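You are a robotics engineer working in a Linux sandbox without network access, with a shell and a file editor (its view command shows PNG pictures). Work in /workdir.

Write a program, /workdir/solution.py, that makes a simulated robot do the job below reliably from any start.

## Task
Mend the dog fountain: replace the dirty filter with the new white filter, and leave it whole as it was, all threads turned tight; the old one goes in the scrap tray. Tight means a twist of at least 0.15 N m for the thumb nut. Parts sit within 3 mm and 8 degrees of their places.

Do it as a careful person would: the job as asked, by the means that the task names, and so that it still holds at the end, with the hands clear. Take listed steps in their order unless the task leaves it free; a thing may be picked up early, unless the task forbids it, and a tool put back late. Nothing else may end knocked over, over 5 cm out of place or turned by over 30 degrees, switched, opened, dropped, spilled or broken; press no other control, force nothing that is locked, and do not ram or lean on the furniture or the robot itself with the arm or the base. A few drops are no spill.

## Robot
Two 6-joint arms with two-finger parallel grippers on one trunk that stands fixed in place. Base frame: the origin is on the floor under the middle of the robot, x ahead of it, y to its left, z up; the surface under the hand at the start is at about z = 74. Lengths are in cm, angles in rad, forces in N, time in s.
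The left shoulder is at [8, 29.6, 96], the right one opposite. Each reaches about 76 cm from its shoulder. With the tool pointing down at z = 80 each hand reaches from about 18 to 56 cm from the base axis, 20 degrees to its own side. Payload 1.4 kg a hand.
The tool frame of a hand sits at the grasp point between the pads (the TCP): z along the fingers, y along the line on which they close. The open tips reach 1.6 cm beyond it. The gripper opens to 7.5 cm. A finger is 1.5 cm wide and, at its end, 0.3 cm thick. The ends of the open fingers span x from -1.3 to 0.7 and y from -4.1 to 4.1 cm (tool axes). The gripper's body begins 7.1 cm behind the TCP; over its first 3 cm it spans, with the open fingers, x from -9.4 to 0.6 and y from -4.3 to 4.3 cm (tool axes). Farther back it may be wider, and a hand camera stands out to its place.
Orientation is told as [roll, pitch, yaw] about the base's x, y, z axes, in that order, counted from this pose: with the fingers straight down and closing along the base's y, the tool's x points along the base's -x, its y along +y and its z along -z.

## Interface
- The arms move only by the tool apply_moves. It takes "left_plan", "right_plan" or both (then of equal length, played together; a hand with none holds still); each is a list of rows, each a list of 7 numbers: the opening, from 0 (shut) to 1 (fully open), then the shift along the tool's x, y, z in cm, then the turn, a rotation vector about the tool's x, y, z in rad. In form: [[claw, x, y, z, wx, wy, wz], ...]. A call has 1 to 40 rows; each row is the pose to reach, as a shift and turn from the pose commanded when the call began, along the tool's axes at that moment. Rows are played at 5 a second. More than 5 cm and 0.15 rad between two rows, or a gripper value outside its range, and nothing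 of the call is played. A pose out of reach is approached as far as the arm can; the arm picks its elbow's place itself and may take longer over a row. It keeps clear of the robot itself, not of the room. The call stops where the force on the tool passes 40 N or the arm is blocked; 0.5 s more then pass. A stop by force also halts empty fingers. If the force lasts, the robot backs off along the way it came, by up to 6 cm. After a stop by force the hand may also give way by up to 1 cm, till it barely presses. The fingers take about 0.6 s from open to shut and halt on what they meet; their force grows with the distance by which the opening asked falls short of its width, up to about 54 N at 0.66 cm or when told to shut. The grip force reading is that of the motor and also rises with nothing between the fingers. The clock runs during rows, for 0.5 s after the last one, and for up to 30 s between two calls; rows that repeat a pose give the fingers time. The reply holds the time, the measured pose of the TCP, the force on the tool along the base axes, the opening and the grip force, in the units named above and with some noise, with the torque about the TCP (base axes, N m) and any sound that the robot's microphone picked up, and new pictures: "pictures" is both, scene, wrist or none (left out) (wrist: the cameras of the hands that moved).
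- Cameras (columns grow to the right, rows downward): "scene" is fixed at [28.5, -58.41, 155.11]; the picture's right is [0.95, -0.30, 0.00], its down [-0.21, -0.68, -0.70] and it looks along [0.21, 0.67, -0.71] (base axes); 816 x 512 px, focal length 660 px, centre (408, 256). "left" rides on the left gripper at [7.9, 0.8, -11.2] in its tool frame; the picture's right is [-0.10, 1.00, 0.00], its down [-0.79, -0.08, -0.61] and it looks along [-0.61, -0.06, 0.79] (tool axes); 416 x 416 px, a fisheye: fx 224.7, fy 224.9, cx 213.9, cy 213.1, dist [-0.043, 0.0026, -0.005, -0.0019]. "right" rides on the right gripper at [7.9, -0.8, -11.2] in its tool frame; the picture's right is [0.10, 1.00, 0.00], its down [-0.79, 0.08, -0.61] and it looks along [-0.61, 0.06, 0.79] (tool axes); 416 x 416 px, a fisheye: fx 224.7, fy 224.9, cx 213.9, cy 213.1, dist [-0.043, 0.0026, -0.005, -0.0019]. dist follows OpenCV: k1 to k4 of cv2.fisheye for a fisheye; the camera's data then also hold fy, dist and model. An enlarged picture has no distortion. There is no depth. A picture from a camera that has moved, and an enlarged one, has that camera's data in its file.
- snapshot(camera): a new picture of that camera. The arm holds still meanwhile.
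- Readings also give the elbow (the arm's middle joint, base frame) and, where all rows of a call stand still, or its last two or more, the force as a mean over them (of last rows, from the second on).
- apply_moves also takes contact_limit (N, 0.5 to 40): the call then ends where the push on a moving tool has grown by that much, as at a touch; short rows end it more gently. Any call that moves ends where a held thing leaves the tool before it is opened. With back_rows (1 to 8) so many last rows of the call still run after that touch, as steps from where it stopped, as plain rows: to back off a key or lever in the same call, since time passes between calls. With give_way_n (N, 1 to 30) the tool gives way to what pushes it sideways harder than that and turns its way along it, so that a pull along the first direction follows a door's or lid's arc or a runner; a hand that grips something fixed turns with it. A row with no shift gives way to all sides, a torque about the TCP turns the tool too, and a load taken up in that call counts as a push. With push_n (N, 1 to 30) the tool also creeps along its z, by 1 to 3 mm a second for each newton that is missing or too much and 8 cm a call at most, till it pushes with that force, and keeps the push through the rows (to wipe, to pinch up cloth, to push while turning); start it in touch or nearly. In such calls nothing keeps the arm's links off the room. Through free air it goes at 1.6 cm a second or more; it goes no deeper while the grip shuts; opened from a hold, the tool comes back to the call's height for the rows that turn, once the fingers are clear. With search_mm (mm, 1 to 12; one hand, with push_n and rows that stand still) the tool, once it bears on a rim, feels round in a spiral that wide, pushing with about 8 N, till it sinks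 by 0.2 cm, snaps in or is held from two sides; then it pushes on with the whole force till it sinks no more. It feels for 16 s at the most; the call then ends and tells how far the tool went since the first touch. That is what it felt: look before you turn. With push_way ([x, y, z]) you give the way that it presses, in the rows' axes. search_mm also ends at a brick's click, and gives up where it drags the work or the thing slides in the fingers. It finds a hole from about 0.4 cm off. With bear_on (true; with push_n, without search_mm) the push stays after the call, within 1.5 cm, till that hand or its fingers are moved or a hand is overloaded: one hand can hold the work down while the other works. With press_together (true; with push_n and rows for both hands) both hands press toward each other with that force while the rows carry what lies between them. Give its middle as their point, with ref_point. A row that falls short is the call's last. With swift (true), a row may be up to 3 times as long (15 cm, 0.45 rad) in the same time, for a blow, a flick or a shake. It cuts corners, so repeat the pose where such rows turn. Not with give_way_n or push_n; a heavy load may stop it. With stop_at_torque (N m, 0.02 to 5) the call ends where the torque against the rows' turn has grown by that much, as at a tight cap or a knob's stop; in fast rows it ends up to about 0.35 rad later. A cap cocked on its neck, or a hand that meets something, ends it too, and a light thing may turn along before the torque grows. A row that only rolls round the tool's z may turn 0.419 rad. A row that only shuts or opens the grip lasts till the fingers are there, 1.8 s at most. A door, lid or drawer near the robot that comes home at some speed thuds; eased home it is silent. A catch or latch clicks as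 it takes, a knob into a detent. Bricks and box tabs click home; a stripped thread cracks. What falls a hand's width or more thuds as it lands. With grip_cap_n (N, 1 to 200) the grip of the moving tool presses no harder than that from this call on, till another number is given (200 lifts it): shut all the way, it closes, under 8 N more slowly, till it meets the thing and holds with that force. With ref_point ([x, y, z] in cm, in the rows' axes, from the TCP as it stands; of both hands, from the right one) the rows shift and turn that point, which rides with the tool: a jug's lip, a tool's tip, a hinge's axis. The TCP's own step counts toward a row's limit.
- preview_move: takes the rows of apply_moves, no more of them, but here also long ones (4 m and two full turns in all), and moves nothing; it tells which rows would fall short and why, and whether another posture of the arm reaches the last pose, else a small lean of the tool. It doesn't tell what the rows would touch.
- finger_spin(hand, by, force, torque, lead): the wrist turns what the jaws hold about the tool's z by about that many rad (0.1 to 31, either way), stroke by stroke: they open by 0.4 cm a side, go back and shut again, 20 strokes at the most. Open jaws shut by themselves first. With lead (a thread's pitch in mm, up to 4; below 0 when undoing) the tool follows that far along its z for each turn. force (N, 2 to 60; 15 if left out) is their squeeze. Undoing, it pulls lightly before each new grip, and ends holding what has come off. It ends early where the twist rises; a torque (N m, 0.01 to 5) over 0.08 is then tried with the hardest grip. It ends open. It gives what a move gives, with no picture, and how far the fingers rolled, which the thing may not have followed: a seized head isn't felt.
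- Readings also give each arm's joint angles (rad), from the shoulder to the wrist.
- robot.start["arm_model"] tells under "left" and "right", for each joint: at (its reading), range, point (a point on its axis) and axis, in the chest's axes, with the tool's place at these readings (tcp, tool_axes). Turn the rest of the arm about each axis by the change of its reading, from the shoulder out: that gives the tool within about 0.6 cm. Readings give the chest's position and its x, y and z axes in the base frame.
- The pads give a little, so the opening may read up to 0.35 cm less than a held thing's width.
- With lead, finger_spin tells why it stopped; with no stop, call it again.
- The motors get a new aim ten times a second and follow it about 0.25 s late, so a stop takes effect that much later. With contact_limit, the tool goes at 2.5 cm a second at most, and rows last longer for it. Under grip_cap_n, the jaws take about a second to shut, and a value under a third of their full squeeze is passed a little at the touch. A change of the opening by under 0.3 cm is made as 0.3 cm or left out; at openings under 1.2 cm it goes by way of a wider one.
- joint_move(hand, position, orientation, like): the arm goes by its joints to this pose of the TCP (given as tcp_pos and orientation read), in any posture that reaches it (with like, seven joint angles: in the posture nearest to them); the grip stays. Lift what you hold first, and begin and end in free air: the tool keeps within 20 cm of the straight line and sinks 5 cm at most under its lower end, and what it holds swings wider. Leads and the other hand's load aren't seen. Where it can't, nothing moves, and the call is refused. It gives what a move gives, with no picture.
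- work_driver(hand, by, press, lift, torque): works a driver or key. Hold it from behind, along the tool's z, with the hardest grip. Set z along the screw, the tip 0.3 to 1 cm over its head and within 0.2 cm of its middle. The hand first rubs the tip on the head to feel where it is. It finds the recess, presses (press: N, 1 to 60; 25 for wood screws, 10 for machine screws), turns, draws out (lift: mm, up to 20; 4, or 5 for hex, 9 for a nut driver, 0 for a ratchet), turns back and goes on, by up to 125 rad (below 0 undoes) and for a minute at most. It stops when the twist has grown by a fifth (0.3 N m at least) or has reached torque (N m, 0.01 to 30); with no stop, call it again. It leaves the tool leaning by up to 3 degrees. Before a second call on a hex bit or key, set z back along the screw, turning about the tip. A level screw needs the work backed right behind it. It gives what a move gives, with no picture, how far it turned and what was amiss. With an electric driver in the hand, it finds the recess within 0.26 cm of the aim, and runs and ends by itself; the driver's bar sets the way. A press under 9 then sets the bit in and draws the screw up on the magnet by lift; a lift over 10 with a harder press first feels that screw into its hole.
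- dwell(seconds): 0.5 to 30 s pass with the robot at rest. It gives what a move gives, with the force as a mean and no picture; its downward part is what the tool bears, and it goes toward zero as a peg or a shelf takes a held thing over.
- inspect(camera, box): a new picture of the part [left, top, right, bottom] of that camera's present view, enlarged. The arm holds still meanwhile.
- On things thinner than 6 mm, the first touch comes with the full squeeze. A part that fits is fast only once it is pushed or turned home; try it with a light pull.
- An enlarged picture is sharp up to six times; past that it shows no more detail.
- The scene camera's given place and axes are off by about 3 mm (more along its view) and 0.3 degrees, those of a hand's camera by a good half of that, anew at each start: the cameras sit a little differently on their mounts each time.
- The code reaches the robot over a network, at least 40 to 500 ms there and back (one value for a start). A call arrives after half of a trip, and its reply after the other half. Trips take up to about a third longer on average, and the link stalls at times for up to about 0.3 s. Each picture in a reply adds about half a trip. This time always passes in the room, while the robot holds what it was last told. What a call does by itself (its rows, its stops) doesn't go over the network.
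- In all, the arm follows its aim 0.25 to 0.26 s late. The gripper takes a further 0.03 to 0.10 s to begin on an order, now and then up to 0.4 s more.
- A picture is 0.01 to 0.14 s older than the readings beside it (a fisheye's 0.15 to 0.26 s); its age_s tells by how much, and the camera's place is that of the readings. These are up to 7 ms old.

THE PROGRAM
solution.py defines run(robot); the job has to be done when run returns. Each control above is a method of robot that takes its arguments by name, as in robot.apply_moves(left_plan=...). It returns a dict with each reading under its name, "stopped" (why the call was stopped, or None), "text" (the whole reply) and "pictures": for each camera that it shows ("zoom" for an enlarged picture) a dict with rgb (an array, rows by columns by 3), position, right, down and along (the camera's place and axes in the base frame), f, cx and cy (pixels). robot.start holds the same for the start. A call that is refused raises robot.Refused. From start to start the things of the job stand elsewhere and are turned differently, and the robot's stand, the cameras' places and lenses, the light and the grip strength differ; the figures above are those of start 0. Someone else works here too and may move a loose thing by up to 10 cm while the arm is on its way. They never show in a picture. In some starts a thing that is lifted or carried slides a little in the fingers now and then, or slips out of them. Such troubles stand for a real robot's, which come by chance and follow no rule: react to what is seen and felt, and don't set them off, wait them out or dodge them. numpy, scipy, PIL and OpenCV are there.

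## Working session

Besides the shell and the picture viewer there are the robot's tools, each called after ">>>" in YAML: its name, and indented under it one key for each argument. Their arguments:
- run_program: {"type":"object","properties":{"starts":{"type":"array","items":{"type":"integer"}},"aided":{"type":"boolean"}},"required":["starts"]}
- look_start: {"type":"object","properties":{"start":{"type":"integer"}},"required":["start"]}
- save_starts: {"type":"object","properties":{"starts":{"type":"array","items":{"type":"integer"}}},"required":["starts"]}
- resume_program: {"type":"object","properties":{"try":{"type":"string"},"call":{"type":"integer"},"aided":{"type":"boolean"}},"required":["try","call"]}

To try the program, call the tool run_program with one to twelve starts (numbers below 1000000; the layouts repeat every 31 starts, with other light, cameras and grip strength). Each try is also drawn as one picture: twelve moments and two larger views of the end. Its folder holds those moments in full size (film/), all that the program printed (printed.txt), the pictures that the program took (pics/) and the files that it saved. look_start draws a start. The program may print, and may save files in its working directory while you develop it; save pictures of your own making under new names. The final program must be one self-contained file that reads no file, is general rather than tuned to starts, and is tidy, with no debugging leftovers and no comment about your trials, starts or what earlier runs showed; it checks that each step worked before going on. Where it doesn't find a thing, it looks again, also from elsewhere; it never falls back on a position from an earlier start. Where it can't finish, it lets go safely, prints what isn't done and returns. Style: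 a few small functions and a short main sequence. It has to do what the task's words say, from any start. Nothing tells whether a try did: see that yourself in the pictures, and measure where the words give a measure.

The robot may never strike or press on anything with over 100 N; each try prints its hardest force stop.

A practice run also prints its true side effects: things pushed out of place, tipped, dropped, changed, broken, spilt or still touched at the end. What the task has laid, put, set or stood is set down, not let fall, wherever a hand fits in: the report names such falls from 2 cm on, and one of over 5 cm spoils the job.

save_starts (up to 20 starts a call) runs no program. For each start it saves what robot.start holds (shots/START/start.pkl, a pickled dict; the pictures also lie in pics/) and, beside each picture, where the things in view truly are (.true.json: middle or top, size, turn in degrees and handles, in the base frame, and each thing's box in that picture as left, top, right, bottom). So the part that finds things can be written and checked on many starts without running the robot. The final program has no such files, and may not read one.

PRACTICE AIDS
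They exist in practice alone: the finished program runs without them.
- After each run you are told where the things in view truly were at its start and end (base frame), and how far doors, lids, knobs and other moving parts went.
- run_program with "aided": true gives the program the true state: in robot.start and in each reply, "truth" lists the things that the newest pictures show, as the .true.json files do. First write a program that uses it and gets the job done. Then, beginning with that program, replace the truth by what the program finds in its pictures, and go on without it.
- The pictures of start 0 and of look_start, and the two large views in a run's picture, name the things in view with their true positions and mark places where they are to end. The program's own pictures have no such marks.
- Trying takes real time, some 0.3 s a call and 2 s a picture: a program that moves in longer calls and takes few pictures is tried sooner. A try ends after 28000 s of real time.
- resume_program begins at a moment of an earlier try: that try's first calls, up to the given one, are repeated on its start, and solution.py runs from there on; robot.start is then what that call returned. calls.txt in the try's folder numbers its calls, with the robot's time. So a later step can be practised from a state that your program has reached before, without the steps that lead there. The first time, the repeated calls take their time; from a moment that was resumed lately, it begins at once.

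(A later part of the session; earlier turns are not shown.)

```bash
cd /workdir && cat src/b_arm.py
```

```text
FINGERS_DOWN = np.diag([-1.0, 1.0, -1.0])
PINCH = np.array([-0.3, 0.0, 0.9])
TIP_MARKS = np.array([[0.55, -3.98, 1.55], [0.55, 3.98, 1.55]])
FULL_OPENING = 7.5
LEAN = np.radians(25)
CARRY = TABLE + 17.5

# A swivel is the path on which a hand rolls about an upright axis: waves(angle) @ terms is its aim at each angle.
Swivel = namedtuple('Swivel', 'terms axes')


def waves(angle):
    return np.array([1.0, np.cos(angle), np.sin(angle)])


def lean_of(axes):
    return np.arccos(min(-axes[2, 2], 1.0))


class Arm:
    """One arm, whose readings are corrected by what its camera has seen.

    Its place is the point between the fingertips where a part is pinched; its hold is the pose
    of that part in the hand.
    """

    def __init__(self, robot, hand, readings):
        self.robot, self.hand, self.readings = robot, hand, readings
        self.base = np.array(robot.start['arm_model'][hand]['point'][0][:2])
        self.claw, self.skew, self.rise = 1.0, np.zeros(3), 0.0
        self.part = self.hold = self.sound = None
        self.sent = self.read('tcp_pos'), self.read_axes
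        self.picture = robot.start['pictures'][hand]
        self.mount = (np.array(self.picture['position']) - self.read('tcp_pos')) @ self.read_axes
        self.camera_axes = View(self.picture).axes @ self.read_axes

    def read(self, name):
        return np.array(self.readings[f'{self.hand}_{name}'])

    def call(self, control, **arguments):
        try:
            reply = getattr(self.robot, control)(**arguments)
        except self.robot.Refused as refusal:
            raise Trouble(f'{control} was refused: {refusal}') from refusal
        self.readings.update(reply)
        self.sound = next((sound for sound in ('pop', 'snap') if f'heard: {sound}' in reply['text']), self.sound)
        return reply

    def bearing(self, point):
        return np.arctan2(point[..., 1] - self.base[1], point[..., 0] - self.base[0])

    def distance(self, point):
        return apart(point, self.base)

    def outward(self, point):
        return unit((point - np.r_[self.base, 0.0]) * [1, 1, 0])

    def reach(self, lean, swing=0.0):
        """How far from its base the hand gets at the carrying height."""
        return 46.5 + (27 * (lean + self.skew[1]) - 4.8) * np.cos(swing)

    def lean_for(self, *points):
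        """The lean with which the hand reaches all these points."""
        return LEAN + max(0.0, (max(map(self.distance, points)) - self.reach(LEAN)) / 27)

    def facing(self, point, lean=LEAN, swing=0.0):
        """Tool axes that lean outward, from the arm's base toward a point."""
        return Rotation.from_euler('xyz', [0, -lean, self.bearing(point) + swing]).as_matrix() @ FINGERS_DOWN

    def levelled(self, point, swing=0.0):
        """Tool axes, turned toward a point, with which the held part stands upright."""
        axes = self.facing(point, 0.0, swing)
        return turn(righting(axes @ self.hold.axis)) @ axes

    def reaching(self, point):
        """Tool axes for hovering over a point: with a part held level if that reaches, else leaning as needed."""
        if self.part and self.reaches(point, self.levelled(point)):
            return self.levelled(point)
        return self.facing(point, self.lean_for(point))

    def reaches(self, point, axes):
        return self.distance(point) < self.reach(lean_of(axes)) + 1.2

    def correction(self, point):
        """The turn from the hand's read axes to its true ones; it is fixed in the arm's plane."""
        return turn(turn(self.bearing(point) * UP) @ self.skew)

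    def true_pose(self, tcp, axes):
        axes = self.correction(tcp) @ axes
        return tcp + self.rise * UP + axes @ PINCH, axes

    @property
    def read_axes(self):
        return Rotation.from_euler('xyz', self.read('orientation')).as_matrix() @ FINGERS_DOWN

    @property
    def place(self):
        return self.true_pose(self.read('tcp_pos'), self.read_axes)[0]

    @property
    def axes(self):
        return self.true_pose(self.read('tcp_pos'), self.read_axes)[1]

    @property
    def aim(self):
        """The place and the axes last asked for; friction keeps the hand a little off them."""
        return self.true_pose(*self.sent)

    @property
    def push(self):
        return self.read('ft_force')[2]

    @property
    def load(self):
        """Where the held part is."""
        return Pose(self.place + self.axes @ self.hold.foot, self.axes @ self.hold.axis)

    def note_load(self, part, pose):
        self.part, self.hold = part, Pose((pose.foot - self.place) @ self.axes, pose.axis @ self.axes)

    def holds(self, part):
        return abs(self.read('grip_width') - part.width) < 0.5

    def view_of(self, picture):
        axes = View(picture).axes @ self.correction(self.read('tcp_pos')).T
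        return View(picture, self.place + self.axes @ (self.mount - PINCH), axes)

    def look(self, point=None, radius=4.0):
        """The hand camera's whole view, or the part of it about a point, enlarged."""
        self.call('dwell', seconds=0.5)
        if point is None:
            return self.view_of(self.call('snapshot', camera=self.hand)['pictures'][self.hand])
        whole = self.view_of(self.picture)
        whole.axes = self.camera_axes @ self.axes.T
        half = np.clip(radius * whole.focal[0] / np.linalg.norm(point - whole.position), 35, 130)
        middle = np.clip(whole.project(point), half, whole.rgb.shape[0] - half)
        box = [int(v) for v in np.r_[middle - half, middle + half]]
        return self.view_of(self.call('inspect', camera=self.hand, box=box)['pictures']['zoom'])

    def calibrate_mount(self, views):
        """Places the camera on the hand by where it sees the open fingertips."""
        view = View(self.picture, self.mount, self.camera_axes)
        reds = [np.ascontiguousarray(v.rgb[..., 0]) for v in [view, *views]]
        tips = []
        for guess in view.project(TIP_MARKS):
            seen = [tip for tip in (fingertip(red, guess) for red in reds) if tip is not None]
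            if not seen:
                return False
            tips.append(np.median(seen, axis=0))
        across = [np.eye(3) - np.outer(ray, ray) for ray in view.rays(np.array(tips))]
        self.mount = np.linalg.solve(sum(across), sum(a @ mark for a, mark in zip(across, TIP_MARKS)))
        return True

    def calibrate_lean(self, tub):
        """Takes up the errors of the readings, so that the tub, as seen, stands upright on the table."""
        fix = righting(tub.axis)
        offset = tub.foot - self.place
        self.skew = self.skew + turn(-self.bearing(self.place) * UP) @ fix
        foot = self.place + turn(fix) @ offset
        self.rise += TABLE - foot[2]
        return np.r_[foot[:2], TABLE]

    def play(self, steps, **options):
        """Plays (claw, place, axes) steps."""
        (tcp, axes), rows = self.sent, []
        for claw, place, true_axes in steps:
            target = place - true_axes @ PINCH - self.rise * UP
            target_axes = self.correction(target).T @ true_axes
            rotvec = Rotation.from_matrix(axes.T @ target_axes).as_rotvec()
            rows.append([float(v) for v in (claw, *(target - tcp) @ axes, *rotvec)])
        reply = self.call('apply_moves', **{f'{self.hand}_plan': rows}, **options)
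        self.claw = claw
        fell_short = reply['stopped'] or 'out of reach' in reply['text']
        self.sent = (self.read('tcp_pos'), self.read_axes) if fell_short else (target, target_axes)
        if 'passed its limit' in reply['text']:
            raise Trouble(f'the {self.hand} hand ran into something')
        if self.part and not self.holds(self.part):
            raise Trouble(f'the {self.part.name} slipped from the hand')
        return reply

    def glide(self, place, axes=None, pace=2.5):
        """One straight move that starts and ends gently."""
        start, first = self.aim
        rotvec = Rotation.from_matrix((first if axes is None else axes) @ first.T).as_rotvec()
        rows = 1.5 * max(np.linalg.norm(place - start) / pace, np.linalg.norm(rotvec) / 0.13)
        shares = np.linspace(0, 1, int(min(rows, 38)) + 2)[1:]
        shares = [*(shares ** 2 * (3 - 2 * shares)), 1.0]
        return self.play([(self.claw, start + s * (place - start), turn(s * rotvec) @ first) for s in shares])

    def corrected(self, place):
        """The aim that brings the hand to a place near by, against the joints' friction."""
        return place + np.clip(self.aim[0] - place + 0.5 * (place - self.place), -0.7, 0.7)

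    def move(self, place, axes=None, within=1.0, pace=2.5):
        """Goes to a place in free air, and makes up for what it falls short."""
        axes = self.aim[1] if axes is None else axes
        self.glide(place, axes, pace)
        for _ in range(6):
            miss = np.linalg.norm(place - self.place)
            if miss < within:
                return
            if miss > 1.0:
                self.sent = self.read('tcp_pos'), self.sent[1]
            self.glide(self.corrected(place), axes)
        if miss > within + 1.5:
            raise Trouble(f'the {self.hand} hand does not get where it should')

    def lift(self):
        if self.place[2] < CARRY - 1.5:
            self.move(np.r_[self.aim[0][:2], CARRY], within=1.5, pace=1.5)

    def travel(self, place, axes, within=1.0):
        """Goes to a place by way of the carrying height."""
        self.lift()
        if place[2] < CARRY - 1:
            self.move(np.r_[place[:2], CARRY], axes, 1.5)
        self.move(place, axes, within)

    def lower(self, place, force=6.5, step=0.25):
        """Sinks straight to a place; tells whether something bore against the hand on the way."""
        for _ in range(60):
            height = self.place[2]
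            if height < place[2] + 0.08:
                return False
            self.glide(np.r_[self.corrected(place)[:2], self.aim[0][2] - min(step, height - place[2])])
            stalled = height - self.place[2] < 0.6 * step
            if self.push > force + (0 if stalled else 4):
                return True
        return True

    def ease_up(self, height):
        """Rises in small steps, so that the pull grows slowly; tells whether the hand came up that far."""
        goal = self.place[2] + height
        for _ in range(20):
            self.glide(self.aim[0] + 0.2 * UP)
            if self.place[2] > goal:
                return True
        return False

    def set_claw(self, opening):
        return self.play([(min(1.0, opening / FULL_OPENING), *self.aim)] * 2)

    def angle_on(self, swivel):
        """The hand's roll on a swivel; a positive angle is clockwise from above."""
        return Rotation.from_matrix(swivel.axes.T @ self.aim[1]).as_rotvec()[2]

    def roll(self, swivel, angle, shift=0.0, step=0.14, **options):
        start = self.angle_on(swivel)
        angles = [*np.linspace(start, angle, int(abs(angle - start) / step) + 2), angle]
        steps = [(self.claw, waves(a) @ swivel.terms + shift, swivel.axes @ turn(a * UP)) for a in angles]
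        return self.play(steps, **options)
```

```bash
cd /workdir && sed -n 1,340p src/c_job.py
```

```text
POSTS = [np.array([29.0, y, TABLE + 31]) for y in (26, 52, 0)]
RESTS = {'left': np.array([27.0, 36, TABLE + 26]), 'right': np.array([26.0, -36, TABLE + 26])}
SWINGS = np.radians([0, 15, -15, 30, -30, 45, -45, 60, -60])
STROKE_END = 1.75
WIDE_OPENING = 6.5
THREAD_RISE = 1.2
NUT_PINCH = NUT.seat + 1.05
TIGHT_TWIST = 0.3


class Bench:
    """The arms, and what is known of the things: spots holds the parts that are off the fountain."""

    def __init__(self, robot):
        readings = dict(robot.start)
        self.left, self.right = Arm(robot, 'left', readings), Arm(robot, 'right', readings)
        self.home = self.tub = self.ground = None
        self.spots = {}

    @property
    def covered(self):
        return TRAY.name not in self.spots


def find(view, part, guess, span, tilt=1e-3, others=()):
    """The pose of a part that stands within span of a guess, or None."""
    step = max(0.1, span / 30)
    feet = around(guess, span, step)
    for other in others:
        feet = feet[(apart(feet, other) > 3) | (apart(feet, guess) < 1)]
    if part is TRAY:
        return fit_holes(view, Pose(search(view, part, feet, 0.5)[0] if span > 2 else guess, UP))
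    gap = max(0.25, step, part.radius / 12)
    foot, score = search(view, part, feet, gap)
    pose, quality = fit_rings(view, part, Pose(foot, UP), max(0.5, 1.6 * gap), tilt)
    return pose if score * quality > 0.35 else None


def close_look(arm, part, foot):
    return arm.look() if part is TRAY else arm.look(foot + part.height / 2 * UP, part.radius + 2)


def look_from(arm, post):
    arm.lift()
    arm.set_claw(FULL_OPENING)
    arm.move(post, arm.facing(post, swing=-0.8 * arm.bearing(post)), 3)
    return arm.look()


def look_down(arm, spot):
    """Looks at a spot from above; a hand that leans far stays short of it, to keep it in view."""
    axes = arm.reaching(spot)
    arm.travel(np.r_[spot[:2], CARRY] - 17 * max(0.0, lean_of(axes) - LEAN) * arm.outward(spot), axes)
    return arm.look()


def rest(arm):
    if np.linalg.norm(arm.place - RESTS[arm.hand]) > 5:
        arm.travel(RESTS[arm.hand], arm.facing(RESTS[arm.hand]), 3)


def survey(bench):
    rest(bench.right)
    bench.ground = Ground([look_from(bench.left, post) for post in POSTS])


def tub_pose(bench, view, guess):
    """The pose of the tub, seen by its rim or by the tray that covers it, or None."""
    for span in (2, 12):
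        if not bench.covered:
            pose = find(view, TUB, guess, span, 0.05)
        elif pose := find(view, TRAY, guess + TRAY.seat * UP, span):
            pose = Pose(pose.foot - TRAY.seat * pose.axis, pose.axis)
        if pose:
            return pose
    return None


def see_fountain(bench, arm):
    """Where the fountain stands for this arm, whose readings are set right by it."""
    pose = tub_pose(bench, arm.look(), bench.tub)
    if not pose:
        raise Trouble('the fountain is not to be seen')
    return arm.calibrate_lean(pose)


def search_fountain(bench):
    """Looks for the fountain from afar."""
    part, height = (TRAY, TRAY.seat) if bench.covered else (TUB, 0.0)
    for post in POSTS:
        view = look_from(bench.left, post)
        foot, score = search(view, part, GRID[28:100:2, ::2].reshape(-1, 3) + height * UP, 1.5)
        if score > 0.6:
            bench.tub = foot - height * UP
            return view
    raise Trouble('the fountain is not to be seen')


def hover(bench):
    """Brings the left hand over the riser."""
    arm = bench.left
    for _ in range(4):
        guess = bench.tub
        arm.travel(np.r_[guess[:2], CARRY], arm.reaching(guess))
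        try:
            bench.tub = see_fountain(bench, arm)
        except Trouble:
            if arm.part:
                raise
            search_fountain(bench)
            continue
        if apart(bench.tub, guess) < 1.5:
            return
    raise Trouble('the fountain is not to be found')


def find_fountain(bench):
    arm = bench.left
    rest(bench.right)
    views = [search_fountain(bench)]
    arm.travel(np.r_[bench.tub[:2], CARRY + 1], arm.reaching(bench.tub))
    arm.calibrate_mount([*views, arm.look()])
    hover(bench)
    bench.home = bench.tub


def height_on_riser(bench, part):
    """How far above its seat a part is seen on the riser, or None."""
    seat = bench.tub + part.seat * UP
    view = close_look(bench.left, part, seat)
    feet = np.vstack([around(seat + rise * UP, 0.1, 0.1) for rise in np.arange(-0.5, 3.0, 0.1)])
    foot, score = search(view, NUT_ON_FILTER if part is NUT else part, feet, 0.12)
    return foot[2] - seat[2] if score > 0.4 else None


def search_table(bench, part):
    """Where the last survey shows a part."""
    free = bench.ground.edge > 2
    for name, spot in bench.spots.items():
        free &= (apart(GRID, spot) > 5) | (name == part.name)
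    free &= apart(GRID, bench.tub) > TUB.radius + 1
    found = [search(view, part, GRID[free], 1.5 if part is TRAY else 0.5) for view in bench.ground.views]
    foot, score = max(found, key=lambda hit: hit[1])
    if score < 0.6:
        raise Trouble(f'the {part.name} is not to be seen')
    return foot


def see_from_above(bench, arm, part):
    """Looks for a part round its last known spot."""
    guess = bench.spots[part.name]
    others = [spot for name, spot in bench.spots.items() if name != part.name]
    view = look_down(arm, guess)
    return (part is TRAY and find(view, part, guess, 2)) or find(view, part, guess, 12, others=others)


def locate(bench, arm, part):
    """Finds a part on the table: round its last known spot, or else anywhere."""
    pose = see_from_above(bench, arm, part)
    if not pose:
        survey(bench)
        bench.spots[part.name] = search_table(bench, part)
        if arm is bench.right:
            rest(bench.left)
        pose = see_from_above(bench, arm, part)
    if not pose:
        raise Trouble(f'the {part.name} is not to be seen')
    bench.ground = bench.ground.changed(bench.spots[part.name], part.radius + 1, False)
    bench.spots[part.name] = np.r_[pose.foot[:2], TABLE]
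    return pose.foot


def best_swing(bench, arm, spot, lean):
    """The turn of the hand that keeps its camera and its fingers clear of what stands round a spot."""
    yaws = arm.bearing(spot) + SWINGS
    across = 4.5 * np.stack([-np.sin(yaws), np.cos(yaws), 0 * yaws], -1)
    spare = [bench.ground.headroom(spot, yaws), arm.reach(lean, SWINGS) + 2 - arm.distance(spot),
             bench.ground.room(spot + across) - 1.5, bench.ground.room(spot - across) - 1.5]
    return SWINGS[np.argmax(np.minimum(np.min(spare, axis=0), 0.8) - 0.5 * abs(SWINGS))]


def free_spot(bench, ground, part, arms):
    """A place on the table where a part has room and these arms can take it."""
    spare = [ground.room(GRID) - max(part.radius + 2, 6.5), ground.edge - part.radius - 1.5]
    for arm in arms:
        distance = arm.distance(GRID)
        spare += [ground.headroom(GRID, arm.bearing(GRID)), arm.reach(LEAN + 0.12) - distance, distance - 25]
    spare = np.min(spare, axis=0)
    best = np.unravel_index(np.argmax(np.minimum(spare, 2.0) - 0.02 * apart(GRID, bench.tub)), spare.shape)
    log('SPOT', part.name, GRID[best], spare[best])
    if spare[best] < -1.5:
        raise Trouble(f'there is no room for the {part.name}')
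    return GRID[best]


def parking_spot(bench, part):
    """A free spot for a part that leaves room for the others that are still to come off."""
    ground = bench.ground.changed(bench.tub, TRAY.radius, True)
    for each in (TRAY, OLD_FILTER, NEW_FILTER, SPOUT, NUT):
        spot = bench.spots.get(each.name)
        if spot is None:
            spot = free_spot(bench, ground, each, [bench.left, bench.right][:1 + (each is OLD_FILTER)])
        if each is part:
            return spot
        ground = ground.changed(spot, each.radius, True)


def open_for(arm, part):
    arm.set_claw(part.width + 1.6)


def grip(arm, part, foot, axes):
    """Takes a part from above and notes how it sits in the hand."""
    arm.move(foot + (part.height + 1.6) * UP, axes, 0.25)
    if part is NUT and foot[2] < TABLE + 3:
        arm.lower(foot, step=0.2)
        arm.move(np.r_[foot[:2], arm.place[2] + 0.2], within=0.15)
    else:
        arm.lower(foot + part.grip_height * UP, step=0.5)
    arm.set_claw(0)
    if not arm.holds(part):
        open_for(arm, part)
        raise Trouble(f'the {part.name} was not caught')
    arm.note_load(part, Pose(foot, UP))


def release(arm):
    part, arm.part = arm.part, None
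    arm.glide(np.r_[arm.aim[0][:2], arm.place[2]])
    open_for(arm, part)
    arm.lift()


def see_load(arm):
    """Sees how the held part really sits in the hand."""
    view = close_look(arm, arm.part, arm.load.foot)
    if arm.part is TRAY:
        pose = fit_holes(view, arm.load)
    else:
        pose, quality = fit_rings(view, arm.part, arm.load, tilt=0.05, rise=0.08)
        pose = pose if quality > 0.35 else None
    log('LOAD', arm.part.name, arm.load, pose, tr(arm.part.name))
    if pose:
        arm.note_load(arm.part, pose)


def pick(bench, arm, part, goal, most_lean=1.0):
    """Picks a part up from the table, with a lean that reaches the goal too."""
    arm.lift()
    open_for(arm, part)
    foot = locate(bench, arm, part)
    lean = arm.lean_for(foot, goal)
    if lean > most_lean:
        raise Trouble(f'the {part.name} is out of reach')
    axes = arm.facing(foot, lean, best_swing(bench, arm, foot, lean))
    arm.travel(foot + (part.height + 3.5) * UP, axes, 0.5)
    pose = find(close_look(arm, part, foot), part, foot, 1.5)
    if not pose:
        raise Trouble(f'the {part.name} is no longer where it was seen')
    log('PICK', part.name, foot, pose.foot, np.degrees([best_swing(bench, arm, foot, lean), lean]), tr(part.name))
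    grip(arm, part, pose.foot, axes)
    arm.lift()


def touch_force(part):
    return 4.0 if part is TRAY else 6.5


def put(bench, arm, spot):
    """Sets the held part down on the table or in the scrap tray."""
    part, axes = arm.part, arm.levelled(spot, best_swing(bench, arm, spot, lean_of(arm.levelled(spot))))
    log('PUT', part.name, spot, np.degrees(best_swing(bench, arm, spot, lean_of(arm.levelled(spot)))))
    if not arm.reaches(spot, axes):
        raise Trouble(f'the place for the {part.name} is out of reach')
    arm.travel(np.r_[spot[:2], CARRY], axes)
    see_load(arm)
    place = spot + arm.place - arm.load.foot
    arm.move(place + 1.5 * UP, within=0.5)
    if not arm.lower(place - 3 * UP, touch_force(part)):
        raise Trouble(f'the {part.name} did not come down on anything')
    bench.spots[part.name] = spot
    release(arm)


def carry(bench, arm, part, spot):
    pick(bench, arm, part, spot)
    put(bench, arm, spot)


def press_home(arm):
    """Presses the held spout down till it snaps in."""
    for _ in range(15):
        if arm.sound == 'snap' or arm.push > 30:
            break
        arm.glide(arm.aim[0] - 0.2 * UP)


def grip_spout(bench, goal):
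    arm = bench.left
    open_for(arm, SPOUT)
    grip(arm, SPOUT, bench.tub + SPOUT.seat * UP, arm.facing(bench.tub, arm.lean_for(bench.tub, goal)))


def move_fountain(bench, foot):
    """Moves the whole fountain, held by its spout just off the table."""
    arm = bench.left
    hover(bench)
    if apart(bench.tub, foot) > 1.5:
        grip_spout(bench, foot)
        arm.ease_up(1.7)
        arm.move(np.r_[foot[:2], arm.place[2]], within=0.6, pace=0.5)
        bench.tub = np.r_[arm.load.foot[:2], TABLE]
        arm.lower(arm.place - 3 * UP, 3.0)
        release(arm)
        hover(bench)
    if apart(bench.tub, foot) > 2.5:
        raise Trouble('the fountain did not come to its place')


def secure_spout(bench):
    """Presses the spout home again if it was not heard to snap in, or to pop out since."""
    if bench.left.sound == 'pop':
        hover(bench)
        grip_spout(bench, bench.tub)
        press_home(bench.left)
        release(bench.left)
    if bench.left.sound == 'pop':
        raise Trouble('the spout does not snap in')


def work_spot(bench, ground):
    """The nearest place where the left hand can stand upright over the fountain and the right one reaches it."""
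    ground = ground.changed(bench.tub + 1.5 * bench.left.outward(bench.tub), TRAY.radius + 3.5, False)
    way = [ground.room(bench.tub + share * (GRID - bench.tub)) - TRAY.radius - 1.5 for share in (0.4, 0.7, 1.0)]
    reach = [bench.left.reach(0) + 1.5 - bench.left.distance(GRID), 73 - bench.right.distance(GRID)]
    spare = np.min([*way, *reach, ground.edge - TRAY.radius], axis=0)
    best = np.unravel_index(np.argmax(np.minimum(spare, 0.5) - 0.1 * apart(GRID, bench.tub)), spare.shape)
    log('WORK', bench.tub, GRID[best], spare[best])
```

```bash
cd /workdir && sed -n 340,660p src/c_job.py; cat src/dev.py; cat tmp/ed.py tmp/tg.sh tmp/cl.sh tmp/tb.sh tmp/lv.py
```

```text
    log('WORK', bench.tub, GRID[best], spare[best])
    return GRID[best], spare[best]


def bring_fountain_near(bench):
    survey(bench)
    white = bench.spots[NEW_FILTER.name] = search_table(bench, NEW_FILTER)
    spot, _ = work_spot(bench, bench.ground.changed(white, NEW_FILTER.radius + 2, False))
    if min(apart(bench.tub + share * (spot - bench.tub), white) for share in (0.3, 0.6, 1.0)) < TUB.radius + 7:
        ground = bench.ground.changed(spot, TRAY.radius + 2, True)
        carry(bench, bench.left, NEW_FILTER, free_spot(bench, ground, NEW_FILTER, [bench.left, bench.right]))
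    move_fountain(bench, spot)


def approach_fountain(bench, roll):
    """Brings the right hand up to the fountain, leaning far; gives where it sees it."""
    arm, inward = bench.right, -bench.right.outward(bench.tub)
    axes = arm.facing(bench.tub, max(arm.lean_for(bench.tub + 7 * inward), 2 * LEAN)) @ turn(roll * UP)
    arm.set_claw(FULL_OPENING)
    arm.travel(bench.tub + 17 * inward + 18 * UP, axes)
    views = [arm.look()]
    arm.move(bench.tub + 12 * inward + 15 * UP)
    arm.calibrate_mount([*views, arm.look()])
    return see_fountain(bench, arm)


def hold_tray_down(bench):
    """Presses the right hand's shut fingers on the drinking tray."""
    arm = bench.right
    spot = approach_fountain(bench, np.pi / 2) - 5.5 * arm.outward(bench.tub)
    arm.set_claw(0)
    arm.move(spot + 10.5 * UP, within=0.4)
    if not arm.lower(spot + 7 * UP, 10, 0.5):
        raise Trouble('the right hand did not meet the tray')


def let_tray_go(bench):
    arm = bench.right
    arm.move(arm.place + 6 * UP - 4 * arm.outward(bench.tub), within=3)
    rest(arm)


def off_centre(bench):
    """How far the place where the nut is pinched for turning is seen to lie from the left fingertips."""
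    arm = bench.left
    pose = tub_pose(bench, arm.look(), bench.tub)
    if not pose or apart(pose.foot, bench.tub) > 2:
        raise Trouble('the fountain is no longer where it was seen')
    log('OFF', pose.foot + NUT_PINCH * pose.axis - arm.place, np.degrees(pose.axis[:2]), tr('tub', 'nut'))
    return pose.foot + NUT_PINCH * pose.axis - arm.place


def straddle_nut(bench):
    """Brings the open left hand upright round the nut, its tips just over the filter."""
    arm = bench.left
    arm.set_claw(WIDE_OPENING)
    hover(bench)
    arm.move(bench.tub + 9.5 * UP)
    for _ in range(2):
        arm.move(bench.tub + 9.5 * UP, arm.facing(bench.tub, 0.0), 0.3)
        bench.tub = see_fountain(bench, arm)
    arm.move(bench.tub + NUT_PINCH * UP, arm.facing(bench.tub, 0.0), 0.2)


def trace_swivel(bench, start):
    """The path that keeps the fingers centred on the nut over a stroke, for the readings err anew at each roll."""
    arm, angles, aims = bench.left, (start, 0.0, -start), []
    place, axes = arm.aim
    for angle in angles:
        arm.roll(Swivel(np.outer([1, 0, 0], place), axes), angle)
        aims.append(place + off_centre(bench))
    return Swivel(np.linalg.solve([waves(angle) for angle in angles], aims), axes)


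def grip_nut(bench, swivel, angle, hard):
    """Grips the nut and bears down, so that the tub does not turn along; gives the hand's shift from the swivel.

    The hand meets a tub that has strayed only half way, so that the stroke draws it back.
    """
    arm = bench.left
    arm.roll(swivel, angle)
    arm.glide(arm.aim[0] + off_centre(bench) * [0.6, 0.6, 1.0])
    arm.set_claw(0)
    if not arm.holds(NUT):
        raise Trouble('the thumb nut was not caught')
    if hard:
        arm.lower(arm.place - UP, 15)
    else:
        arm.glide(arm.aim[0] - 0.4 * UP)
    return arm.aim[0] - waves(angle) @ swivel.terms


def ungrip_nut(arm, swivel):
    arm.glide(np.r_[arm.aim[0][:2], waves(arm.angle_on(swivel)) @ swivel.terms[:, 2]])
    arm.set_claw(WIDE_OPENING)


def leave_nut(bench, swivel):
    arm = bench.left
    arm.roll(swivel, 0.0)
    arm.move(bench.tub + 9.5 * UP)
    arm.move(bench.tub + 9.5 * UP, arm.facing(bench.tub))


def unscrew_nut(bench):
    straddle_nut(bench)
    arm, swivel = bench.left, trace_swivel(bench, STROKE_END)
    for stroke in range(14):
        arm.roll(swivel, -STROKE_END, grip_nut(bench, swivel, STROKE_END, hard=stroke == 0))
        ungrip_nut(arm, swivel)
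    leave_nut(bench, swivel)


def twist_home(bench, swivel, idle):
    """Turns the nut on in small steps, pressing the tub to the table; tells whether it got tight."""
    arm, shift = bench.left, grip_nut(bench, swivel, -0.3, hard=True)
    for angle in np.arange(1, 25) * 0.03:
        arm.roll(swivel, angle, shift)
        if tight := arm.read('torque')[2] > idle + TIGHT_TWIST:
            break
    ungrip_nut(arm, swivel)
    return tight


def tighten_nut(bench):
    straddle_nut(bench)
    arm, swivel, idle = bench.left, trace_swivel(bench, -STROKE_END), []
    for _ in range(24):
        shift = grip_nut(bench, swivel, -STROKE_END, hard=False)
        stopped = arm.roll(swivel, STROKE_END, shift, step=0.1, stop_at_torque=0.12)['stopped']
        idle.append(arm.read('torque')[2])
        ungrip_nut(arm, swivel)
        if stopped and twist_home(bench, swivel, np.median(idle)):
            return leave_nut(bench, swivel)
    raise Trouble('the thumb nut does not get tight')


def take_off(bench, part, goal):
    """Frees a part and lifts it off the riser."""
    arm = bench.left
    if part is NUT:
        unscrew_nut(bench)
    open_for(arm, part)
    hover(bench)
    if part is SPOUT:
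        hold_tray_down(bench)
        hover(bench)
    if part is not TRAY:
        log('HEIGHT', part.name, height_on_riser(bench, part), tr(part.name))
    grip(arm, part, bench.tub + (part.seat + THREAD_RISE * (part is NUT)) * UP,
         arm.facing(bench.tub, arm.lean_for(bench.tub, goal)))
    start, risen = arm.place, arm.ease_up(1.3)
    tub = None if part is TRAY else tub_pose(bench, arm.look(), bench.tub)
    log('STAYED', tub)
    if not risen or (tub and tub.foot[2] > TABLE + 0.7):
        arm.lower(start)
        release(arm)
        raise Trouble(f'the {part.name} does not come off')
    arm.move(np.r_[arm.aim[0][:2], CARRY], pace=0.8)
    if part is SPOUT:
        let_tray_go(bench)


def put_on(bench):
    """Threads the held part over the riser and lowers it as far as it goes."""
    arm, part = bench.left, bench.left.part
    if part is TRAY:
        arm.travel(np.r_[bench.tub[:2], CARRY], arm.levelled(bench.tub))
    else:
        hover(bench)
    see_load(arm)
    axes, ahead = arm.levelled(bench.tub), arm.outward(bench.tub)
    place = bench.tub - axes @ arm.hold.foot
    for nudge in (0, -0.35, 0.35, -0.7, 0.7):
        arm.move(place + nudge * ahead + (TUB.height + 0.7) * UP, axes, 0.15)
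        dev_look(arm, 'OVER %.2f' % nudge, part)
        if not arm.lower(place + nudge * ahead + (TUB.height - 1.0) * UP, touch_force(part)):
            break
    else:
        raise Trouble(f'the {part.name} does not go over the riser')
    place, seat = np.r_[arm.place[:2], place[2]], part.seat + THREAD_RISE * (part is NUT)
    if part is not SPOUT:
        arm.glide(np.r_[arm.aim[0][:2], place[2] + seat + 1.5], pace=0.6)
    arm.lower(place + (seat - 1.0) * UP, touch_force(part))
    if part is SPOUT:
        press_home(arm)
    log('SEAT', part.name, arm.place[2] - place[2] - seat)
    if arm.place[2] > place[2] + seat + 0.8:
        raise Trouble(f'the {part.name} sticks on the riser')
    del bench.spots[part.name]
    release(arm)


def remove(bench, part):
    """Takes a part off the fountain and parks it on the table."""
    survey(bench)
    spot = parking_spot(bench, part)
    if part.name not in bench.spots:
        take_off(bench, part, spot)
        bench.spots[part.name] = spot
        put(bench, bench.left, spot)


def see_scrap_tray(bench, guess):
    """Looks for the scrap tray from close above with the right hand; gives the middle of its floor."""
    for _ in range(3):
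        seen = find_scrap_tray(look_down(bench.right, guess), apart(GRID, guess) < 18)
        log('SCRAP', guess, seen, TRUTH.get('scrap', {}).get('top'))
        if seen is None:
            break
        if apart(seen, guess) < 3:
            return seen + 0.4 * UP
        guess = seen
    raise Trouble('the scrap tray is not to be seen')


def scrap_old_filter(bench):
    arm = bench.right
    survey(bench)
    rest(bench.left)
    seen = [find_scrap_tray(view, bench.ground.edge > 3) for view in bench.ground.views]
    seen = [spot for spot in seen if spot is not None]
    if not seen:
        raise Trouble('the scrap tray is not to be seen')
    approach_fountain(bench, 0.0)
    spot = see_scrap_tray(bench, seen[-1])
    pick(bench, arm, OLD_FILTER, spot + 0.5 * arm.outward(spot))
    spot = see_scrap_tray(bench, spot)
    bench.ground = bench.ground.changed(spot, 9, False)
    put(bench, arm, spot)
    view = look_down(arm, spot)
    pose = find(view, OLD_FILTER, spot, 4)
    log('SCRAPPED', pose, pose and dark_box(view)[apart(GRID, pose.foot) < 6].mean(), tr('old'))
    if not pose or dark_box(view)[apart(GRID, pose.foot) < 6].mean() < 0.35:
        raise Trouble('the dirty filter is not seen in the scrap tray')


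def bring_within_reach(bench, part):
    """Moves a part that is too far off for the left hand, with the hand that is nearer to it."""
    spot = bench.spots[part.name]
    if bench.left.lean_for(spot) > LEAN + 0.15:
        arm = min(bench.left, bench.right, key=lambda arm: arm.distance(spot))
        rest(bench.left)
        carry(bench, arm, part, free_spot(bench, bench.ground, part, [bench.left, arm]))
        rest(arm)


def fit(bench, part):
    """Puts a part from the table on the fountain, and takes it off again if it is not seen to sit right."""
    if part.name in bench.spots:
        survey(bench)
        bring_within_reach(bench, part)
        hover(bench)
        pick(bench, bench.left, part, bench.tub, LEAN + 0.22)
        put_on(bench)
    if part is NUT:
        tighten_nut(bench)
    hover(bench)
    height = 0.0 if part is TRAY else height_on_riser(bench, part)
    log('HEIGHT', part.name, height, tr(part.name))
    if height is None or height > (0.5 if part is NUT else 0.9):
        remove(bench, part)
        raise Trouble(f'the {part.name} did not sit right')


def put_fountain_back(bench):
    secure_spout(bench)
    move_fountain(bench, bench.home)
    secure_spout(bench)


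def let_go(bench, arm):
    """Sets down what a hand holds, and lifts it clear."""
    if arm.part and not arm.holds(arm.part):
        arm.part = None
    if arm.part and arm.part.name in bench.spots:
        with suppress(Trouble):
            put(bench, arm, bench.spots[arm.part.name])
    if arm.part:
        arm.lower(np.r_[arm.place[:2], TABLE], touch_force(arm.part), 0.5)
        release(arm)
    if arm.claw == 0 and arm.read('grip_width') > 1:
        arm.set_claw(WIDE_OPENING)
    arm.lift()


def withdraw(bench):
    for arm in (bench.right, bench.left):
        with suppress(Trouble):
            let_go(bench, arm)
            rest(arm)


def attempt(bench, step):
    """Does a step, and begins it anew if it goes wrong; tells whether it got done."""
    for _ in range(4):
        try:
            step(bench)
            return True
        except Trouble as trouble:
            print(f'Trouble: {trouble}.')
            withdraw(bench)
    return False


STEPS = {
    'find the fountain': find_fountain,
    'bring the fountain near': bring_fountain_near,
    **{f'take the {part.name} off': partial(remove, part=part) for part in (SPOUT, TRAY, NUT, OLD_FILTER)},
    'put the dirty filter in the scrap tray': scrap_old_filter,
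    **{f'fit the {part.name}': partial(fit, part=part) for part in (NEW_FILTER, NUT, TRAY, SPOUT)},
    'put the fountain back': put_fountain_back,
}


def run(robot):
    bench, undone = Bench(robot), list(STEPS)
    while undone and attempt(bench, STEPS[undone[0]]):
        undone.pop(0)
    withdraw(bench)
    print(f'Not done: {"; ".join(undone)}.' if undone else 'The fountain is mended.')

# ---------------- development harness ----------------
import builtins, pickle, sys, traceback
np.set_printoptions(precision=2,suppress=True,linewidth=220)
_log=open('log.txt','w')
def log(*a): builtins.print(*a,file=_log,flush=True)
def print(*a): builtins.print(*a); log('PRINT',*a)
TRUTH={}
_n=[0]
_SHORT={'fountain tub':'tub','white filter':'new','dirty filter':'old','thumb nut':'nut','steel drinking tray':'tray','drinking tray':'tray','fountain spout':'spout'}
def tr(*names):
    names=[_SHORT.get(n,n) for n in names]
    return ' | '.join('%s %s z%.1f y%d t%d'%(n,TRUTH[n]['centre'][:2],TRUTH[n]['foot_top_z'][0],TRUTH[n]['yaw'],TRUTH[n]['tilt']) for n in names if n in TRUTH)
def note_truth(r):
    for t in r.get('truth') or []: TRUTH[_SHORT.get(t['name'],t['name'])]=t
_call=Arm.call
def _logged(self,control,**k):
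    r=_call(self,control,**k); _n[0]+=1; note_truth(r)
    f=sys._getframe(1); st=[]
    while f and f.f_code.co_name!='run' and len(st)<9: st.append(f.f_code.co_name); f=f.f_back
    st=[s for s in st[::-1] if s not in ('play','glide','<listcomp>','<lambda>','go','attempt')]
    if control not in ('snapshot','inspect','dwell'):
        extra=[l for l in r['text'].split('\n') if not l.startswith(('time','left_','right_','chest','stops so far','stopped in','left joints allow','right joints allow'))]
        e=np.degrees(Rotation.from_matrix(self.axes@FINGERS_DOWN).as_euler('xyz')).round(1)
        log('  #%d t%.0f'%(_n[0],r['time']),self.hand[0],'/'.join(st[-3:]),self.place,e,'F',self.read('ft_force'),'Tz',self.read('torque')[2],'w',self.read('grip_width'),(r['stopped'] or '')[:150],extra or '')
        if 'reach' in r['text']: log('   JOINTS',self.read('joint angles'),[l for l in r['text'].split('\n') if 'allow' in l])
    return r
Arm.call=_logged
VIEWS=[]
_look=Arm.look
def _look2(self,*a,**k):
    v=_look(self,*a,**k); v.n=_n[0]; v.hand=(self.hand,self.place,self.axes); v.truth=dict(TRUTH)
    v.load=(self.part.name,tuple(self.load)) if self.part else None
    v.where=[sys._getframe(i).f_code.co_name for i in (1,2,3)]
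    VIEWS.append(dict({k:x for k,x in v.__dict__.items() if k!='shades'},rgb=v.rgb.astype(np.uint8))); return v
Arm.look=_look2
def dev_look(arm,tag,part):
    if TRUTH:
        arm.look(); n=_SHORT.get(part.name,part.name)
        if n in TRUTH and 'tub' in TRUTH:
            d=tz(n)-tz('tub'); u=arm.outward(arm.place); log(tag,n,'out %.2f side %.2f z %.2f tilt %d'%(d@u,np.cross(u,d)[2],d[2],TRUTH[n]['tilt']))
    else: log(tag)
_see=see_fountain
def see_fountain(bench,arm):
    p=_see(bench,arm); log('FOUNTAIN',arm.hand,p,np.degrees(arm.skew),'%.2f'%arm.rise,tr('tub')); return p
def tz(n): t=TRUTH[n]; return np.array([*t['centre'][:2],t['foot_top_z'][0]])
go=run
def run(robot):
    note_truth(robot.start)
    try: go(robot)
    except Exception: print(traceback.format_exc()[-600:])
    finally: pickle.dump(VIEWS,open('views.pkl','wb'))
class F:
    def __init__(s,n): s.p='/workdir/src/'+n; s.t=open(s.p).read()
    def rep(s,a,b):
        assert s.t.count(a)==1,(s.t.count(a),a); s.t=s.t.replace(a,b); return s
    def cut(s,a,b,new):
        i=s.t.index(a); j=s.t.index(b,i+1); s.t=s.t[:i]+new+s.t[j:]; return s
    def __enter__(s): return s
    def __exit__(s,e,*a):
        if e is None: open(s.p,'w').write(s.t)
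#!/bin/sh
# usage: tg.sh RUN START PATTERN : tagged lines
grep -E "^($3)" /workdir/runs/$1_start$2/log.txt | sed 's/array//g; s/Pose(foot=//g; s/axis=//g; s/[()]//g; s/  */ /g' | sed -E 's/([0-9]\.[0-9][0-9])[0-9]+/\1/g' | cut -c1-${4:-150}
#!/bin/sh
# usage: cl.sh RUN START FROM TO [width]: calls between two numbers
awk -v a=$3 -v b=$4 '{ if($1 ~ /^#/) n=substr($1,2)+0; if(n>=a && n<=b) print }' /workdir/runs/$1_start$2/log.txt | sed 's/array//g; s/Pose(foot=//g; s/axis=//g; s/  */ /g; s/ t[0-9]* \([lr]\) / \1 /; s/ \([lr]\) [a-z_]*\// \1 /' | cut -c1-${5:-125}
#!/bin/sh
# usage: tb.sh RUN START PATTERN N [width] [max]: lines before a trouble
grep -m${6:-1} -B$4 "PRINT Trouble: .*$3" /workdir/runs/$1_start$2/log.txt | sed 's/array//g; s/Pose(foot=//g; s/axis=//g; s/  */ /g; s/ t[0-9]* \([lr]\) / \1 /; s/ \([lr]\) [a-z_]*\// \1 /' | cut -c1-${5:-125}
import sys,pickle,glob,numpy as np,cv2
sys.path.insert(0,'/workdir/tmp'); sys.path.insert(0,'/workdir/src')
from sheet import sheet
from a_vision import *
np.set_printoptions(precision=2,suppress=True,linewidth=200)
def load(run):
    out={}
    for v in pickle.load(open(glob.glob('/workdir/runs/%s*/views.pkl'%run)[0],'rb')):
        w=View.__new__(View); w.__dict__.update(v); w.rgb=w.rgb.astype(np.float32); out[w.n]=w
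    return out
def draw(view,items,k=1):
    im=cv2.resize(view.rgb.astype(np.uint8)[:,:,::-1],None,fx=k,fy=k,interpolation=cv2.INTER_CUBIC).copy()
    for part,pose in items:
        for ring in part.rings:
            o=view.ring_points(ring,pose,60 if ring.radius>0.5 else 8)
            for u in view.project(pose.foot+ring.height*pose.axis+ring.radius*o): cv2.circle(im,(int((k*u[0]+(k-1)/2)*16),int((k*u[1]+(k-1)/2)*16)),16,(0,0,255),-1,cv2.LINE_AA,4)
    cv2.putText(im,str(getattr(view,'n','')),(4,16),0,0.5,(0,0,255),2)
    return im
def tz(v,n): t=v.truth[n]; return np.array([*t['centre'][:2],t['foot_top_z'][0]])
def rect(v,centre,half=3.0,px=400,rings=()):
    g=(np.arange(px)-px/2+0.5)*2*half/px
    X,Y=np.meshgrid(g,g)
    P=np.stack([centre[0]+Y,centre[1]+X,np.full_like(X,centre[2])],-1)
    uv=v.project(P).astype(np.float32)
    im=cv2.remap(v.rgb.astype(np.uint8)[:,:,::-1],uv[...,0],uv[...,1],cv2.INTER_CUBIC)
    for r in rings:
        for a in np.arange(0,6.28,0.2): cv2.circle(im,(int((px/2-0.5+r*np.cos(a)*px/2/half)*16),int((px/2-0.5+r*np.sin(a)*px/2/half)*16)),14,(0,0,255),-1,cv2.LINE_AA,4)
    return im
def ld(run,s):
    out=[]
    for v in pickle.load(open('/workdir/runs/%s_start%d/views.pkl'%(run,s),'rb')):
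        w=View.__new__(View); w.__dict__.update(v); w.rgb=w.rgb.astype(np.float32); out.append(w)
    return out
```

```bash
cd /workdir && for s in 5 27 3 4 6 29; do echo "== $s"; cat runs/031_start$s/printed.txt | cut -c1-200; done; ls runs | tail -50 | tr '\n' ' '; ls runs/031_start27
```

```text
== 5
Trouble: the thumb nut slipped from the hand.
The fountain is mended.
== 27
Trouble: the thumb nut was not caught.
Trouble: the thumb nut is out of reach.
Trouble: the drinking tray slipped from the hand.
Trouble: the spout slipped from the hand.
Trouble: the spout is not to be seen.
Trouble: the spout is not to be seen.
Trouble: the spout is not to be seen.
Not done: fit the spout; put the fountain back.
== 3
Trouble: the fountain is not to be seen.
Trouble: the dirty filter is not seen in the scrap tray.
Trouble: the scrap tray is not to be seen.
Trouble: the scrap tray is not to be seen.
Trouble: the scrap tray is not to be seen.
Not done: put the dirty filter in the scrap tray; fit the white filter; fit the thumb nut; fit the drinking tray; fit the spout; put the fountain back.
== 4
Trouble: the dirty filter is no longer where it was seen.
The fountain is mended.
== 6
The fountain is mended.
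== 29
The fountain is mended.
023_start22 023_start27 023_start29 023_start5 023_start7 024_start0 024_start21 024_start7 025_start1 025_start14 025_start15 025_start18 025_start21 025_start29 026_start1 026_start18 026_start21 026_start3 027_start1 027_start18 027_start21 027_start22 027_start29 027_start5 028_start18 028_start21 028_start29 028_start5 029_start1 029_start15 029_start18 029_start21 029_start27 029_start29 029_start3 029_start5 030_start1 030_start18 030_start2 030_start21 030_start27 030_start29 030_start3 030_start5 031_start27 031_start29 031_start3 031_start4 031_start5 031_start6 calls.txt
film
film.png
log.txt
pics
printed.txt
solution.py
views.pkl
```

```bash
cd /workdir && grep -l "slipped" runs/*/log.txt | tr '\n' ' '; echo; grep -h -B2 "slipped from" runs/02[4-9]*/log.txt runs/03*/log.txt | sed 's/  */ /g' | cut -c1-260 | head -60
```

```text
runs/030_start27/log.txt runs/030_start5/log.txt runs/031_start27/log.txt runs/031_start5/log.txt 
 #52 t79 l bring_fountain_near/move_fountain/ease_up [52.27 20.5 89.2 ] [ 0.2 -22.3 -11.6] F [ -0.4 0.1 -11.4] Tz -0.01 w 4.39 
 #53 t82 l bring_fountain_near/move_fountain/move [49.49 21.44 89.64] [ 0.2 -24.1 -11.4] F [ 0.5 -0.4 -1.1] Tz 0.01 w 0.0 stopped in row 12 (left hand): the held thing left the tool; the commanded pose is now the measured one 
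PRINT Trouble: the spout slipped from the hand.
--
 #53 t77 l bring_fountain_near/move_fountain/ease_up [48.58 37.15 89.28] [ -0.1 -22.7 9.9] F [ -0.1 -1.2 -11.3] Tz 0.04 w 4.39 
 #54 t81 l bring_fountain_near/move_fountain/move [46.14 32.93 89.45] [ -0. -24.2 8.8] F [ 0.8 -0.2 0.4] Tz 0.01 w 0.0 stopped in row 15 (left hand): the held thing left the tool; the commanded pose is now the measured one 
PRINT Trouble: the spout slipped from the hand.
--
 #991 t1768 l pick/grip/set_claw [55.27 45.82 76.54] [ -0.2 -26.2 19.8] F [-2.7 -1.1 3.5] Tz -0.12 w 3.04 
 #992 t1772 l pick/lift/move [55.35 45.89 89.89] [ -0.2 -26.6 19.9] F [ 0.1 0.3 -0.1] Tz -0.02 w 0.0 stopped in row 13 (left hand): the held thing left the tool; the commanded pose is now the measured one ['heard: thud']
PRINT Trouble: the drinking tray slipped from the hand.
--
 #1107 t1946 l fit/put_on/lower [44.76 22.44 87.81] [ -0.2 -26.6 -10.7] F [ 0.3 -0.8 2.1] Tz 0.06 w 4.37 
 #1108 t1948 l fit/put_on/lower [44.6 22.47 87.97] [ -0.5 -26.4 -10.7] F [-2.1 -0.2 2. ] Tz 0.0 w 0.0 stopped in row 2 (left hand): the held thing left the tool; the commanded pose is now the measured one ['heard: snap']
PRINT Trouble: the spout slipped from the hand.
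--
STAYED Pose(foot=array([44.57, 31.2 , 74. ]), axis=array([0. , 0.01, 1. ]))
 #392 t671 l remove/take_off/move [44.81 31.37 88.82] [ 0.2 -25.4 2.2] F [-0.6 -1.1 -2. ] Tz 0.12 w 0.0 stopped in row 9 (left hand): the held thing left the tool; the commanded pose is now the measured one 
PRINT Trouble: the thumb nut slipped from the hand.
```

```bash
cd /workdir && tmp/cl.sh 031 5 386 420 170 | grep -v "^ #.*rest\|^ #.*look_from" | head -50; tmp/tg.sh 031 5 'PICK|PUT|HEIGHT|PRINT' 200
```

```text
 #386 l take_off/ease_up [44.67 31.25 83.25] [ 0.2 -24.7 2. ] F [ 0. -0.5 -2.9] Tz 0.02 w 3.19 
 #387 l take_off/ease_up [44.67 31.22 83.44] [ 0.2 -24.6 2.1] F [ 0. -0.3 -3. ] Tz 0.04 w 3.19 
 #388 l take_off/ease_up [44.68 31.21 83.61] [ 0.2 -24.7 2.1] F [-0.7 -0.3 -4.1] Tz 0.05 w 3.19 
 #389 l take_off/ease_up [44.67 31.27 83.85] [ 0.2 -24.7 2.1] F [ 0.7 -0.2 -2.7] Tz 0.03 w 3.19 
STAYED ([44.57, 31.2 , 74. ]), ([0. , 0.01, 1. ]))
 #392 l take_off/move [44.81 31.37 88.82] [ 0.2 -25.4 2.2] F [-0.6 -1.1 -2. ] Tz 0.12 w 0.0 stopped in row 9 (left hand): the held thing left the tool; the commanded pose
PRINT Trouble: the thumb nut slipped from the hand.
 #393 l lift/move [44.87 31.37 91.39] [ 0.2 -25.5 2.2] F [-0.5 -0.7 -2.6] Tz 0.03 w 0.0 
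 #394 l travel/move [ 27.25 35.94 100. ] [ 0. -25.1 16.4] F [ 1.1 -1.8 -2.6] Tz 0.04 w 0.0 
SPOT dirty filter [32. 6. 74.] 1.9999990463256836
SPOT thumb nut [31.5 58. 74. ] 2.215409278869629
 #407 l straddle_nut/set_claw [ 28.95 -0.13 105.11] [ -0.3 -25.1 -11.1] F [-3.4 4.6 -4. ] Tz -0.05 w 6.46 
 #408 l travel/move [44.21 31.25 91.59] [ 0.1 -24.6 2.2] F [-4.6 -1.6 -2.2] Tz 0.07 w 6.46 
FOUNTAIN left [44.59 31.25 74. ] [-0.39 2.73 0. ] -0.46 tub [44.4, 31.2] z74.0 y-121 t0
 #411 l straddle_nut/move [44.3 31.33 83.64] [ 0.1 -24.9 2.1] F [-0.3 -0.3 1.4] Tz 0.03 w 6.46 
 #412 l straddle_nut/move [44.82 31.36 83.56] [ 0.3 -0.6 2. ] F [-5.6 -0.5 -0.3] Tz 0.07 w 6.46 
FOUNTAIN left [44.52 31.21 74. ] [-0.96 2.26 0. ] -0.01 tub [44.4, 31.2] z74.0 y-121 t0
 #415 l straddle_nut/move [44.51 31.22 83.74] [-0.2 -0.4 1.9] F [-2.3 -0.1 0.7] Tz -0.01 w 6.46 
FOUNTAIN left [44.53 31.13 74. ] [-0.93 2.43 0. ] 0.02 tub [44.4, 31.2] z74.0 y-121 t0
 #418 l straddle_nut/move [44.34 31.17 82.02] [-0.1 0.3 1.7] F [-0.9 0. 2.3] Tz -0.02 w 6.46 
 #419 l straddle_nut/move [44.39 31.15 81.69] [-0.1 0.3 1.7] F [ 0.4 -0.8 1.1] Tz -0.02 w 6.46 
 #420 l trace_swivel/roll [44.31 31.08 81.16] [ -0.6 -0.5 -97.8] F [ 4.2 0.7 -2.2] Tz 0.01 w 6.46 
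OFF [ 0.05 -0.08 0.77] [-0.61 -0.01] tub [44.4, 31.2] z74.0 y-121 t0 | nut [44.4, 31.2] z81.8 y158 t0
HEIGHT spout 0.0 spout [44.1, 31.2] z84.5 y-121 t0
PUT spout [32. 45.5 74. ] 0.0
PUT drinking tray [55.5 55.5 74. ] 0.0
HEIGHT thumb nut 1.09 nut [44.4, 31.2] z81.8 y160 t0
PRINT Trouble: the thumb nut slipped from the hand.
HEIGHT thumb nut 1.0 nut [44.4, 31.1] z81.8 y90 t0
PUT thumb nut [31.5 58. 74. ] 0.0
HEIGHT dirty filter 0.0 old [44.5, 31.2] z77.6 y-121 t0
PUT dirty filter [32. 6. 74.] 0.0
PICK dirty filter [32.69 8.61 72.38] [32.61 8.43 72.91] [ 0. 26.97] old [32.7, 6.7] z74.0 y-166 t0
PUT dirty filter [54.65 -4.37 74.4 ] 0.0
PICK white filter [38.17 14.7 73.88] [37.97 14.88 74.05] [ 0. 25.] new [38.0, 15.6] z74.0 y145 t0
HEIGHT white filter 0.09 new [44.5, 31.2] z77.6 y175 t0
PICK thumb nut [31.74 58.4 73.5 ] [31.36 57.85 74.42] [ 0. 25.] nut [31.7, 56.8] z74.0 y134 t0
HEIGHT thumb nut -0.29 nut [44.5, 31.3] z80.6 y72 t0
PICK drinking tray [55.94 55.93 74.3 ] [56. 55.63 74.33] [ 0. 28.18] tray [55.9, 55.0] z74.0 y-94 t0
HEIGHT drinking tray 0.0 tray [44.5, 31.3] z81.0 y-115 t0
PICK spout [32.09 45.64 74.38] [32.05 45.63 74.23] [ 0. 25.] spout [32.3, 44.8] z74.0 y-93 t0
HEIGHT spout -0.09 spout [44.5, 31.3] z84.5 y-122 t0
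PRINT The fountain is mended.
```

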